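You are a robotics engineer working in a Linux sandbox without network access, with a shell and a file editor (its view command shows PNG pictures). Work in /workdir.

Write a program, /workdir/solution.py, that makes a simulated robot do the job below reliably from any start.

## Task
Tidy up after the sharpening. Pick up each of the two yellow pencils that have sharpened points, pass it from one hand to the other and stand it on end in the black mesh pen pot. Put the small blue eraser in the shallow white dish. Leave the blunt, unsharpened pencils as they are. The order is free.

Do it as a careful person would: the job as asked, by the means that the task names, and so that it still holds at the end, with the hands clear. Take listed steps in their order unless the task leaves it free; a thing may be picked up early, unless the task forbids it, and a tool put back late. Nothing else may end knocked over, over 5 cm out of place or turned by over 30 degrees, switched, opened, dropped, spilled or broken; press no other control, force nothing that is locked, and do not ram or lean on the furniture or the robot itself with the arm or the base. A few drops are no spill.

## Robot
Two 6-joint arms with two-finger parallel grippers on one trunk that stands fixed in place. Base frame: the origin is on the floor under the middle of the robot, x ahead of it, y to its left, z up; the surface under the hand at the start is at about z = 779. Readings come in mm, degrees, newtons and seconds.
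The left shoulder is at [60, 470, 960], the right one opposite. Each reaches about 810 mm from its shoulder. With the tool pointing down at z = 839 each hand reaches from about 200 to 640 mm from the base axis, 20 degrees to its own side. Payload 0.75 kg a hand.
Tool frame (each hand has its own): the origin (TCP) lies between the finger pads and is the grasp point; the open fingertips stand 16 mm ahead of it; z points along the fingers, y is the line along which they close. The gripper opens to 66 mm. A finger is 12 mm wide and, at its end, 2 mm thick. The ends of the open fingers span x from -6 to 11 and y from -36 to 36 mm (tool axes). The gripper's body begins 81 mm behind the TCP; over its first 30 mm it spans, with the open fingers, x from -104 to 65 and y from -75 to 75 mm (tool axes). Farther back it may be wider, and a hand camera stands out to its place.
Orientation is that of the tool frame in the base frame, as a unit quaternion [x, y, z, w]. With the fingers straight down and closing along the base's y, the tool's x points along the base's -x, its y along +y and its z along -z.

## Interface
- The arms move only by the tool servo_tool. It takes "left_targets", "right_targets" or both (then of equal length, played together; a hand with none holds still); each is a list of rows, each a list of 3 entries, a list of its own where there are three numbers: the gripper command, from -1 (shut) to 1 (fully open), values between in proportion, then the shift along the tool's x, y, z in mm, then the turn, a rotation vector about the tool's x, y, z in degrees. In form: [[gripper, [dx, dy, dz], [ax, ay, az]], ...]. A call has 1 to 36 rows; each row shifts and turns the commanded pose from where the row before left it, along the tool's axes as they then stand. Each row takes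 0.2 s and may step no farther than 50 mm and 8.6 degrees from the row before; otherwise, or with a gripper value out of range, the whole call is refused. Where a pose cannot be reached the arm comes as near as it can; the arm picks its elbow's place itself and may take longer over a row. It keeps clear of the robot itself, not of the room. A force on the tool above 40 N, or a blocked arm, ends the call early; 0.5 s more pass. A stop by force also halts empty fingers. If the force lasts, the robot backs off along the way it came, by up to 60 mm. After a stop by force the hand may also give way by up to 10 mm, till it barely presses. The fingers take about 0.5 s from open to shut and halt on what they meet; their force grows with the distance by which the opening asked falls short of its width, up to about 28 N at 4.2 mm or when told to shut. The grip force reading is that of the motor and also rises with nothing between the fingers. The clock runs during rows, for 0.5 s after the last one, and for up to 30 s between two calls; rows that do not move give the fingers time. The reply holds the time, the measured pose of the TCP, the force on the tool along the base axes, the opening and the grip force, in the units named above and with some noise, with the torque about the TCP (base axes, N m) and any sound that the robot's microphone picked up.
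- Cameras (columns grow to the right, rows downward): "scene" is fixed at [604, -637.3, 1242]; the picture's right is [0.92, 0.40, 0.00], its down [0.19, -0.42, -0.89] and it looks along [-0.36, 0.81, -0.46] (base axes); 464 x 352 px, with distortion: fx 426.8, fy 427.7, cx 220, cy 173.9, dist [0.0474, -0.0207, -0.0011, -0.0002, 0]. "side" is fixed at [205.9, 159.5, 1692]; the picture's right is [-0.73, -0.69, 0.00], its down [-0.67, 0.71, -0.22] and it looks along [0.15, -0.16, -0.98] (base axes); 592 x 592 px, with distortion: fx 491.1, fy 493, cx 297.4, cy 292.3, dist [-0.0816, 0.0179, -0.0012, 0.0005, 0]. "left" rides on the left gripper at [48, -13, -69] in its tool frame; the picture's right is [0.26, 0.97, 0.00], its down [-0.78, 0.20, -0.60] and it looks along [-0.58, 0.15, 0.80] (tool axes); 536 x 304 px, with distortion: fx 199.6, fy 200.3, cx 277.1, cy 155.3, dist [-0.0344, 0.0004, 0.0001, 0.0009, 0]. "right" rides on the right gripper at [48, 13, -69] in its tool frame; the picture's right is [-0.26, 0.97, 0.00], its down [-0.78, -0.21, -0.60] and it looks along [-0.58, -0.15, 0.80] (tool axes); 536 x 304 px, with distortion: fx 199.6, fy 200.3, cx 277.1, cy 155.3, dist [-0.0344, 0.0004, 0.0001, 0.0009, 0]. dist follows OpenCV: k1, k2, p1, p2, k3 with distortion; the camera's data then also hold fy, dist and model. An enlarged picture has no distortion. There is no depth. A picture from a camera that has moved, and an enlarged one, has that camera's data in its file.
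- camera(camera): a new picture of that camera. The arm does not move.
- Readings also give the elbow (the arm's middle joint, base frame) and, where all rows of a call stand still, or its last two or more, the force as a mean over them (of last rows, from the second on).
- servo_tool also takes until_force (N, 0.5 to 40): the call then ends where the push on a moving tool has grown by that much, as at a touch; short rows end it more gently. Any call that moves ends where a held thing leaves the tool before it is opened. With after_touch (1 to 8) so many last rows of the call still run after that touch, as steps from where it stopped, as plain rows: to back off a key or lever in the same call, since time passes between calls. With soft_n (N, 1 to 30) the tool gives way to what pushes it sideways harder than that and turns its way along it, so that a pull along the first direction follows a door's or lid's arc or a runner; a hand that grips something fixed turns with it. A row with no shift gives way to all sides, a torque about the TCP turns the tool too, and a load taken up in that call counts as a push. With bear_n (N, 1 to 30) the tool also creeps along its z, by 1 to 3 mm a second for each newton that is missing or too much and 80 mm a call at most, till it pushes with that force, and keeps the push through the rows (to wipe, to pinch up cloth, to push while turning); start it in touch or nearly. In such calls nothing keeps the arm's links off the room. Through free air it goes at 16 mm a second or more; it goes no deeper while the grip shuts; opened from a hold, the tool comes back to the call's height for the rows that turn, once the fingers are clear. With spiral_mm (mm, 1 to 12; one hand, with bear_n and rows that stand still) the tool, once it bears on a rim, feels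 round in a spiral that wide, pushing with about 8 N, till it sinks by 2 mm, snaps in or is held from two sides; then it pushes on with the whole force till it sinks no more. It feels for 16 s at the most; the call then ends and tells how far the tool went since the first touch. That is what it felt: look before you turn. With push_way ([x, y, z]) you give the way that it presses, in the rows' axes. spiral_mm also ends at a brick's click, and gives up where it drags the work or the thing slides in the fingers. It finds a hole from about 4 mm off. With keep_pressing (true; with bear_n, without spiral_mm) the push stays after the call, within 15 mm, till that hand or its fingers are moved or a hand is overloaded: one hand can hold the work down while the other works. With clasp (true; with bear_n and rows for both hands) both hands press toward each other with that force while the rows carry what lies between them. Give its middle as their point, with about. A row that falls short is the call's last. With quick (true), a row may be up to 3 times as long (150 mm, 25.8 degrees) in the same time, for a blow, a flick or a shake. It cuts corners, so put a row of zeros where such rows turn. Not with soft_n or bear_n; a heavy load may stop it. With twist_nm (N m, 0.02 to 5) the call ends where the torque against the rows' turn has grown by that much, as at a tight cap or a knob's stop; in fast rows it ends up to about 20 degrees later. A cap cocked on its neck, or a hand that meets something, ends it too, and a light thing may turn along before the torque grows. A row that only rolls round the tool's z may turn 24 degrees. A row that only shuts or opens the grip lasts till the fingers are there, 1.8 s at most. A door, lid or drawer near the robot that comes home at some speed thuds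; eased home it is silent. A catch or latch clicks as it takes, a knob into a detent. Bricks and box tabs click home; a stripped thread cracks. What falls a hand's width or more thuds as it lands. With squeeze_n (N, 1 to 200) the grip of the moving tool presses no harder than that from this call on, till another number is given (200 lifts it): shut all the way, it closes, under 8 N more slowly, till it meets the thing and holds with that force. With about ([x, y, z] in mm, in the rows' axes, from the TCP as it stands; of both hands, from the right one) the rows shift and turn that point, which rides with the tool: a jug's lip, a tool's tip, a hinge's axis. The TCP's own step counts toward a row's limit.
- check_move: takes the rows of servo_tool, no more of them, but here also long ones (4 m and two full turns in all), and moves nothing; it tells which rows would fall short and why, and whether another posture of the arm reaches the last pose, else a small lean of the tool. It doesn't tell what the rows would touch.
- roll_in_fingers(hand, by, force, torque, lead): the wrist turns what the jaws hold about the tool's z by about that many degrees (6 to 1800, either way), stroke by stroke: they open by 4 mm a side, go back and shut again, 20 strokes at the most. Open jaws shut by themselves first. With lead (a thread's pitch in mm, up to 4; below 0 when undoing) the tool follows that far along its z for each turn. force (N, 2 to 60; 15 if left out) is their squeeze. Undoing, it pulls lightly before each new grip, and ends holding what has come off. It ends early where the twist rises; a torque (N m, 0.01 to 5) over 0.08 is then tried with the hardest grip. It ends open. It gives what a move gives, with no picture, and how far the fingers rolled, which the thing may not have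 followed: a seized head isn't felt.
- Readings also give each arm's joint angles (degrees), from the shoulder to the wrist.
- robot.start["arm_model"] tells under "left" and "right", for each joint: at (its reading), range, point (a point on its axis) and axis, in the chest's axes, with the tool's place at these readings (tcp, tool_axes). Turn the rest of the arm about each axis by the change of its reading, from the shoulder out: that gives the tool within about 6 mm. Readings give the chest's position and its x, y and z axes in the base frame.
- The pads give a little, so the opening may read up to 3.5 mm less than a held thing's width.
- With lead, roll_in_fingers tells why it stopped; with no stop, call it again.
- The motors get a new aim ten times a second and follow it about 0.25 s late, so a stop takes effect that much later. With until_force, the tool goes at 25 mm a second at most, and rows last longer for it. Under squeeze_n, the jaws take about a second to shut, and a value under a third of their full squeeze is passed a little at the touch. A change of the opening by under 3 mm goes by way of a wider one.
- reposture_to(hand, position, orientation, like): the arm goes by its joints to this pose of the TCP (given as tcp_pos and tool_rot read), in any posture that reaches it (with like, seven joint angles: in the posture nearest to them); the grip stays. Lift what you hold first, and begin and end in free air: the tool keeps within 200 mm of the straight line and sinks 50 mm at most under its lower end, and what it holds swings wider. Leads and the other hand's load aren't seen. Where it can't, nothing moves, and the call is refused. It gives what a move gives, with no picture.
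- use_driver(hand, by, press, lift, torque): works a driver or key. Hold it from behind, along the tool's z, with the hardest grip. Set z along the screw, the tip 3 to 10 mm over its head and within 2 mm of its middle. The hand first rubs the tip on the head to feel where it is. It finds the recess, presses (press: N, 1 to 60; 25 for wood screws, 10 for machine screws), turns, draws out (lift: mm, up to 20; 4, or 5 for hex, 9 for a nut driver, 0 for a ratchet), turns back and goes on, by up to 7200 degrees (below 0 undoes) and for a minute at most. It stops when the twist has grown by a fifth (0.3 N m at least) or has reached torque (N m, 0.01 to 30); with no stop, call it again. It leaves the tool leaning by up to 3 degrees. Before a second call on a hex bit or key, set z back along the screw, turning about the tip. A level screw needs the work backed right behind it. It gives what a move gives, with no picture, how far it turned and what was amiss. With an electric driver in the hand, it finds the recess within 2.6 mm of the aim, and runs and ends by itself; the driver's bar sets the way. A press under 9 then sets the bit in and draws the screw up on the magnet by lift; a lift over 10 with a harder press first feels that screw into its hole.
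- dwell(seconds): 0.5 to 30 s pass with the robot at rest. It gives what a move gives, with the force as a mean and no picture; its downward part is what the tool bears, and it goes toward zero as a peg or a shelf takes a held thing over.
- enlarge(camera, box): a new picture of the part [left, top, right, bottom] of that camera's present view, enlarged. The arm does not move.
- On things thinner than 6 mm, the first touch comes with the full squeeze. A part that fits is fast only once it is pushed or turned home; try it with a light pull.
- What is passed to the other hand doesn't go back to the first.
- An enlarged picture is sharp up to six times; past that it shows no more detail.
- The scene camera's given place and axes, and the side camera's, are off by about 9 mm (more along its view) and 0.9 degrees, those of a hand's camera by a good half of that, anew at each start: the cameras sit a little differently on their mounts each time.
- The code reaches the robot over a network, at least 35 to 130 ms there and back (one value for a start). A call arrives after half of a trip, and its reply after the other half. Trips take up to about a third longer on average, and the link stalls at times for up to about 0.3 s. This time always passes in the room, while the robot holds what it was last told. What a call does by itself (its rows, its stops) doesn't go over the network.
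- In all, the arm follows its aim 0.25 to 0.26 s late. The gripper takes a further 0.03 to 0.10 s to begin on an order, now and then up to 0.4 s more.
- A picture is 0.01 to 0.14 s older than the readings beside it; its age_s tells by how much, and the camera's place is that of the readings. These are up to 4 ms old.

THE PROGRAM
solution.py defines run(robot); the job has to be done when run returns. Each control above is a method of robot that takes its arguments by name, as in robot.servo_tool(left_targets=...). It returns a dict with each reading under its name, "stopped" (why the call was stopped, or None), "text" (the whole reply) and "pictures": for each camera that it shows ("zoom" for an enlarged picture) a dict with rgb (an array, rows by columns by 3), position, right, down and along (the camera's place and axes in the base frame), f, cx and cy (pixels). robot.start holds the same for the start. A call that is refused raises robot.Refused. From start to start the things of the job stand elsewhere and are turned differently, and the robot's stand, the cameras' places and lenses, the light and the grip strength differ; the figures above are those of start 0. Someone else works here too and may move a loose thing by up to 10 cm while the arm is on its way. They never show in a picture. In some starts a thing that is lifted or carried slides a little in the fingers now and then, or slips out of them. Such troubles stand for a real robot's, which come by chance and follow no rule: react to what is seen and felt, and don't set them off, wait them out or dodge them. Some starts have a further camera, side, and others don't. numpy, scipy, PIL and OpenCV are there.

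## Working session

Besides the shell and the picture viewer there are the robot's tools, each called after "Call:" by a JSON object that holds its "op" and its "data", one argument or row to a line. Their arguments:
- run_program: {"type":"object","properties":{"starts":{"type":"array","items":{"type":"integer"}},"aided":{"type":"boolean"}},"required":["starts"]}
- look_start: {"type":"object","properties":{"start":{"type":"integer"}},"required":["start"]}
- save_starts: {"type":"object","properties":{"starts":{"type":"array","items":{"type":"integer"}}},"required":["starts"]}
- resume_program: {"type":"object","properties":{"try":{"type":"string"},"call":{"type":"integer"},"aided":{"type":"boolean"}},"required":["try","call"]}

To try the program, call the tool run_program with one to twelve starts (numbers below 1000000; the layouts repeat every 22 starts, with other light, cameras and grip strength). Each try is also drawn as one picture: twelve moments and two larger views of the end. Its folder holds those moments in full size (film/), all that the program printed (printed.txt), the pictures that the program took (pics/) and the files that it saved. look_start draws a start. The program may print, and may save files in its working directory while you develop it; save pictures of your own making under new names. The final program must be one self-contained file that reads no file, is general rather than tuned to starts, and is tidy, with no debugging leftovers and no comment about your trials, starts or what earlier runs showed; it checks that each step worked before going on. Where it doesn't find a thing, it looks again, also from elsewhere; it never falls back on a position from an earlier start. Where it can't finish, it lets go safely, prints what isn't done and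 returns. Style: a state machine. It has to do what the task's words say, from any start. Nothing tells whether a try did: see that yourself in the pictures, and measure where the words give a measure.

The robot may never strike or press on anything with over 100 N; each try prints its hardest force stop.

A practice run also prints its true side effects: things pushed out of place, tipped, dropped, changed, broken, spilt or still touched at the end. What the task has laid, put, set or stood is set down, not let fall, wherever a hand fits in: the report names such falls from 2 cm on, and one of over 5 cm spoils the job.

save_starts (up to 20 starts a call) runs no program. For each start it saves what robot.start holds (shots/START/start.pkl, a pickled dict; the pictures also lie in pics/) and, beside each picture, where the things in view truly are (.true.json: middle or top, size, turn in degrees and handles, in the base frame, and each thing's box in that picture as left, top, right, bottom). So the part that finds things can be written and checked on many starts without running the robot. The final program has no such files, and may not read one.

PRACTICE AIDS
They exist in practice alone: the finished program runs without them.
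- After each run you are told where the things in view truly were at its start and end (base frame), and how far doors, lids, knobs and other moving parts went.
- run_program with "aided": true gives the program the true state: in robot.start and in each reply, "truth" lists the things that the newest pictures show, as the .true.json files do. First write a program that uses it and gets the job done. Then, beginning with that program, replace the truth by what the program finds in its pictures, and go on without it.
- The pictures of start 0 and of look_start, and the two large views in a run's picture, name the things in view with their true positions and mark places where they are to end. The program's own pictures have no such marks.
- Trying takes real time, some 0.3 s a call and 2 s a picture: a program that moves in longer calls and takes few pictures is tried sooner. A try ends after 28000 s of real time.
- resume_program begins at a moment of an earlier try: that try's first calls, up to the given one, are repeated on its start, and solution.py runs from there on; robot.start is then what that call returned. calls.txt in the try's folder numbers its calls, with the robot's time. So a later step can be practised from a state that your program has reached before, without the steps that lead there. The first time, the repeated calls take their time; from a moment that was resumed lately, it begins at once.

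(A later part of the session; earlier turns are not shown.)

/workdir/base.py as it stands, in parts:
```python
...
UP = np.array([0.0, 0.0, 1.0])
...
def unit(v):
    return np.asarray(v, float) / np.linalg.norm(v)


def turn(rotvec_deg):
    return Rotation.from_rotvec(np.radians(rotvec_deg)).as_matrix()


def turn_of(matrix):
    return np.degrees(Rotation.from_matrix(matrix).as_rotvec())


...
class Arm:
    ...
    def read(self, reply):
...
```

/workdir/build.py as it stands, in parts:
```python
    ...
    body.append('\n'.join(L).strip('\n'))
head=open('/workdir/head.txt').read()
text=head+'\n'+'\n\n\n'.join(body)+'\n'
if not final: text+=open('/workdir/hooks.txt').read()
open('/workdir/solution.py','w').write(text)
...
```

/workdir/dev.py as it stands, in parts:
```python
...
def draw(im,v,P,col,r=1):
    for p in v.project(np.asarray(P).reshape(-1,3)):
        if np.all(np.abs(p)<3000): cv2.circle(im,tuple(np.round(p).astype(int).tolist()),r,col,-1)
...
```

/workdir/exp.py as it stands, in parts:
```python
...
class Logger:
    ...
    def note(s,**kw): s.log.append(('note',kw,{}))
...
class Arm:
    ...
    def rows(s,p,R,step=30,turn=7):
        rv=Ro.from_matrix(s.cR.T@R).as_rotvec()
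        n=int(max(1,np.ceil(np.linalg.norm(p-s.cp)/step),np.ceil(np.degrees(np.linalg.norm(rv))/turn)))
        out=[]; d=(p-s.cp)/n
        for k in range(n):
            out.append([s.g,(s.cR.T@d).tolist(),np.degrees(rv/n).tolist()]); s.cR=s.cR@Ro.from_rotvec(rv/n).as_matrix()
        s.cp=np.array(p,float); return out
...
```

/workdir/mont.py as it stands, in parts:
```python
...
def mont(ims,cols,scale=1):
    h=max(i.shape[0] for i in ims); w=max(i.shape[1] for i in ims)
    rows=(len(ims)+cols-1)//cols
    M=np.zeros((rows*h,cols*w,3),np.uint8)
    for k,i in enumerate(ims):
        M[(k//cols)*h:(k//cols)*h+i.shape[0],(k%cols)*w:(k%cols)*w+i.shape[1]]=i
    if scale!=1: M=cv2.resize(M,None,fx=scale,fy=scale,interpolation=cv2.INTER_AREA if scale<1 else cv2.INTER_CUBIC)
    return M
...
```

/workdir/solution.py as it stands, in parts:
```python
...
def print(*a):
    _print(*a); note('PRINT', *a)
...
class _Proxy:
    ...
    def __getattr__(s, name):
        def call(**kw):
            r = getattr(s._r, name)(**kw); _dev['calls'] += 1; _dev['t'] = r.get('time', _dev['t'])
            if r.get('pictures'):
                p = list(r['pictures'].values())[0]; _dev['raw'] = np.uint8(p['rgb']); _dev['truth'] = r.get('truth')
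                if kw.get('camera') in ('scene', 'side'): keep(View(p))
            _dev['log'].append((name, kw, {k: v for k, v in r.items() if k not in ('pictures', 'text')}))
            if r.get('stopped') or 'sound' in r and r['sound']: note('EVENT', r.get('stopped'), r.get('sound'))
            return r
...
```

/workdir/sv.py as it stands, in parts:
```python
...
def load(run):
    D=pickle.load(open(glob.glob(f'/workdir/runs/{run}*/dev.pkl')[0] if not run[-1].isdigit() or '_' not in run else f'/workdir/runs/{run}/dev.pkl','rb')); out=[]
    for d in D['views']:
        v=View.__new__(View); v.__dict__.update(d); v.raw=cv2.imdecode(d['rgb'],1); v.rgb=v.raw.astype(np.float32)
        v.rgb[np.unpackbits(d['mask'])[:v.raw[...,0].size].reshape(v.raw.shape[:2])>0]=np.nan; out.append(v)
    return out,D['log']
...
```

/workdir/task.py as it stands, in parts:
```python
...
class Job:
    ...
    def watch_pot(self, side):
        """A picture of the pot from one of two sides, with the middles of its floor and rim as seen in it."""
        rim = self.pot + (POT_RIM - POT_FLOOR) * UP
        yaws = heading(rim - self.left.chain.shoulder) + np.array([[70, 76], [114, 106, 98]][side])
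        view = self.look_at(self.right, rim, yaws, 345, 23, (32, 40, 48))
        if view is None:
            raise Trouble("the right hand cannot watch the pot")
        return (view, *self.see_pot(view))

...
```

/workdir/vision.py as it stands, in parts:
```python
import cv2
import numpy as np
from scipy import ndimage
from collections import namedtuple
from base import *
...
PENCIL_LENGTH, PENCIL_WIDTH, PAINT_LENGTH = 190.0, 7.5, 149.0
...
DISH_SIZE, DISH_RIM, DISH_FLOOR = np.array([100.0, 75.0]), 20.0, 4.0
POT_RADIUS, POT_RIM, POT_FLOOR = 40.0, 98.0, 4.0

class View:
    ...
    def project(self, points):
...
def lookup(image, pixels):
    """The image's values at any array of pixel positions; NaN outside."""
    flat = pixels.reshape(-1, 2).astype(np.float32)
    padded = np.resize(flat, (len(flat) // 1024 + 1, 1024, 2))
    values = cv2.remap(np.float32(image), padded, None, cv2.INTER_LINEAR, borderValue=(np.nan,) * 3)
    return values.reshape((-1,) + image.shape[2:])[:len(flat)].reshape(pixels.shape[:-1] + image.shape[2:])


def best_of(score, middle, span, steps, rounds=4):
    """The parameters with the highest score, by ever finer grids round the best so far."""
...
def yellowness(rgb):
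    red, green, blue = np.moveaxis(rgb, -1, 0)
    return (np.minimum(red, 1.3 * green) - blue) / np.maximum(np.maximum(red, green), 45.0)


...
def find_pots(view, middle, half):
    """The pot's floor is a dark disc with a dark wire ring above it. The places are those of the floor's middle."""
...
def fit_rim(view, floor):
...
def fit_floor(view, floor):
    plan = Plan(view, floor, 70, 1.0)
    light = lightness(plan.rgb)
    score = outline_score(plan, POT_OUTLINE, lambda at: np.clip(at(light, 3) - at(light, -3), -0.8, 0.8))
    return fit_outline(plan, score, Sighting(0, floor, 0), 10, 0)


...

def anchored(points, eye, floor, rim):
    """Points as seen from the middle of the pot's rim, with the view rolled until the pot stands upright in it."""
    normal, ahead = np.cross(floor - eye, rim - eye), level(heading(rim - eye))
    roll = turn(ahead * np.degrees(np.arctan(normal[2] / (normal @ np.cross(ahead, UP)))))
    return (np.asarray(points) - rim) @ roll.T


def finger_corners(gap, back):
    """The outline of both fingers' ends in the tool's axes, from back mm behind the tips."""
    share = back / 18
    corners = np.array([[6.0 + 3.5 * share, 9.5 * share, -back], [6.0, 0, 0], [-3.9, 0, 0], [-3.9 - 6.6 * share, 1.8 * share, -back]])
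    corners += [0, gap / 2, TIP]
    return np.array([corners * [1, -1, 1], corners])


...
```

View /workdir/v/a.png

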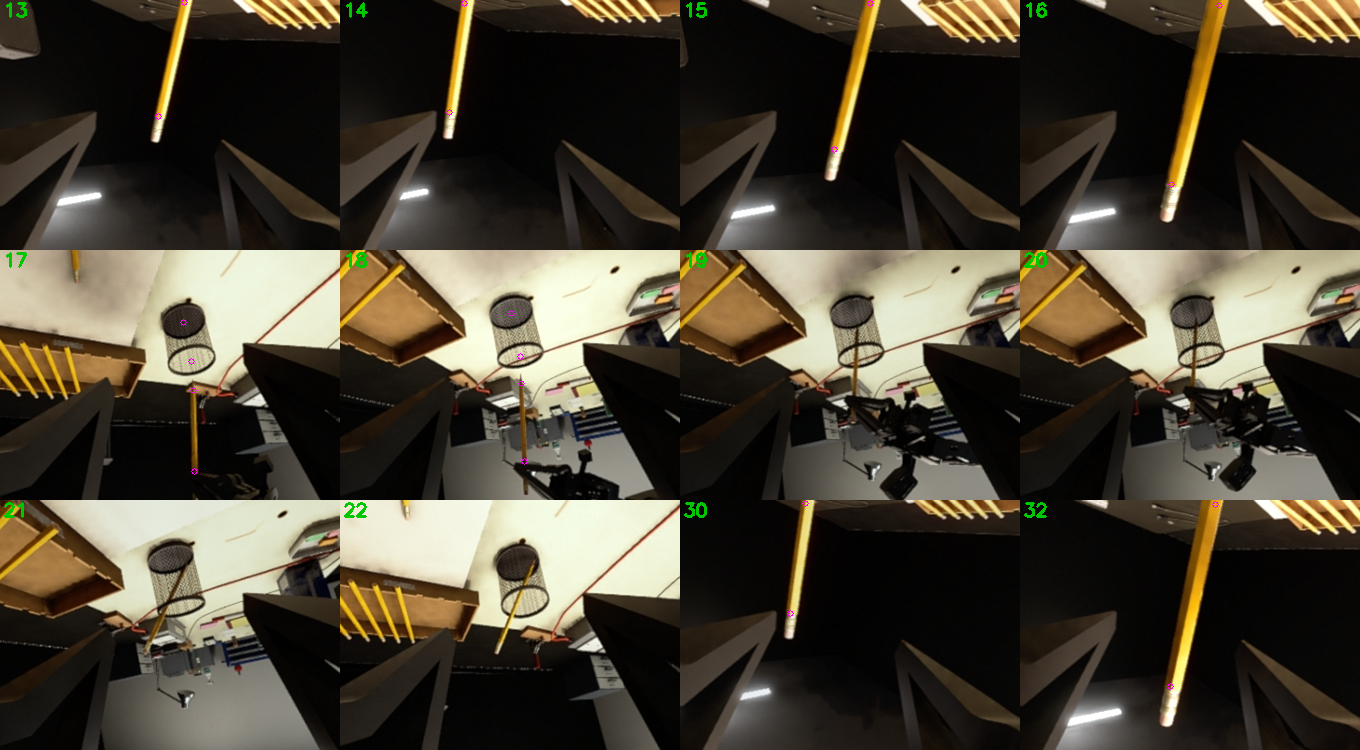

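```bash
cd /workdir && mkdir -p old && cp base.py vision.py task.py old/ && python - <<'E'
import re
s=open('vision.py').read()
a=s.index('def anchored('); b=s.index('def finger_corners')
s=s[:a]+'''def anchored(view, floor, rim):
    """The same view, in a frame in which the pot stands upright with the middle of its floor at the origin."""
    ray, gaze = unit(floor - view.pos), rim - view.pos
    beyond = np.sqrt(max(POT_DEPTH ** 2 - gaze @ gaze + (gaze @ ray) ** 2, 0.0))
    axis = unit(gaze - ray * (gaze @ ray + beyond) + rim - floor)
    spin = turn(np.degrees(np.cross(axis, UP)))
    view = copy.copy(view)
    view.pos, view.rot = POT_DEPTH * UP - spin @ gaze, spin @ view.rot
    return view


def find_standing_pencils(views):
    """Yellow lines that rise from the pot's floor over its rim, in anchored views: the foot and direction of each."""
    ridges, found = [], []
    for view in views:
        yellow = cv2.GaussianBlur(np.nan_to_num(yellowness(view.rgb)), (0, 0), 0.8)
        ridges.append(np.clip(yellow - ndimage.grey_opening(yellow, 13), 0, 0.4) / 0.4)

    def lines(rows, lengths):
        feet = np.c_[rows[:, :2], np.zeros(len(rows))]
        ways = np.c_[rows[:, 2:], np.full(len(rows), POT_DEPTH)] - feet
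        return feet[:, None] + lengths[:, None] * (ways / np.linalg.norm(ways, axis=1, keepdims=True))[:, None]

    def score(rows):
        points = lines(rows, np.linspace(30, 165, 20))
        inside = np.maximum(np.hypot(*rows[:, :2].T), np.hypot(*rows[:, 2:].T)) < POT_RADIUS + 5
        return inside * np.mean([np.nan_to_num(lookup(ridge, view.project(points))).mean(-1) for view, ridge in zip(views, ridges)], 0)

    for _ in range(3):
        row, value = best_of(score, np.zeros(4), np.full(4, POT_RADIUS + 2), 17, 3)
        foot, top = lines(row[None], np.array([0.0, PENCIL_LENGTH]))[0]
        note('standing', value, foot, top) #dev
        if value < 0.3:
            break
        found.append((foot, unit(top - foot)))
        for view, ridge in zip(views, ridges):
            cv2.line(ridge, *np.round(view.project([foot, top])).astype(int).tolist(), 0.0, 5)
    return found


'''+s[b:]
s=s.replace("POT_RADIUS, POT_RIM, POT_FLOOR = 40.0, 98.0, 4.0","POT_RADIUS, POT_DEPTH, POT_FLOOR = 40.0, 94.0, 4.0").replace("(POT_RIM - POT_FLOOR) * UP","POT_DEPTH * UP").replace("import cv2\n","import copy\nimport cv2\n",1)
open('vision.py','w').write(s)
h=open('head.txt').read().replace("from collections","import copy\nfrom collections"); open('head.txt','w').write(h)
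k=open('hooks.txt').read().replace("""if r.get('stopped') or 'sound' in r and r['sound']: note('EVENT', r.get('stopped'), r.get('sound'))""","""if r.get('stopped') or r.get('heard'): note('EVENT', r.get('stopped'), r.get('heard'))""")
open('hooks.txt','w').write(k)
E
cat > t11.py <<'E'
from sv import *
import vision,time; from vision import *
np.set_printoptions(precision=2,suppress=True)
vision.note=print
V,log=load('008_start1')
A=[];ims=[]
for k in(21,22):
    v=V[k]; s=max(find_pots(v,np.array([645,85,764.]),(130,130)),key=lambda s:s.score)
    fl=fit_floor(v,s.pos).pos; rim=fit_rim(v,s.pos).pos
    a=anchored(v,fl,rim); A.append(a); print(fl,rim,turn_of(a.rot@v.rot.T), a.project(np.zeros(3))-v.project(fl))
t=time.time(); F=find_standing_pencils(A); print(time.time()-t)
for a in A:
    im=bgr(a.raw); y=np.nan_to_num(yellowness(a.rgb)); y=cv2.GaussianBlur(y,(0,0),.8); r=np.clip(y-ndimage.grey_opening(y,13),0,.4)/.4
    for f,w in F: draw(im,a,[f,f+190*w],(255,0,255),1)
    ims+= [im[10:190,210:360],np.uint8(r*255)[10:190,210:360]]
cv2.imwrite('v/a.png',mont(ims,4,2))
E
python t11.py
```

```text
[649.43 101.25 768.2 ] [646.7   85.13 859.89] [-10.21   1.74  -0.  ] [-0.05 -0.23]
[624.17  79.29 795.53] [643.45  93.54 858.71] [ 3.94 -5.26 -0.  ] [-1.41 -6.75]
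standing 0.9503998160362244 [-13.12  34.12   0.  ] [ 54.75 -38.27 162.03]
standing 0.25775671005249023 [-7.88 27.56  0.  ] [ 60.   -44.83 162.03]
1.0832250118255615
```

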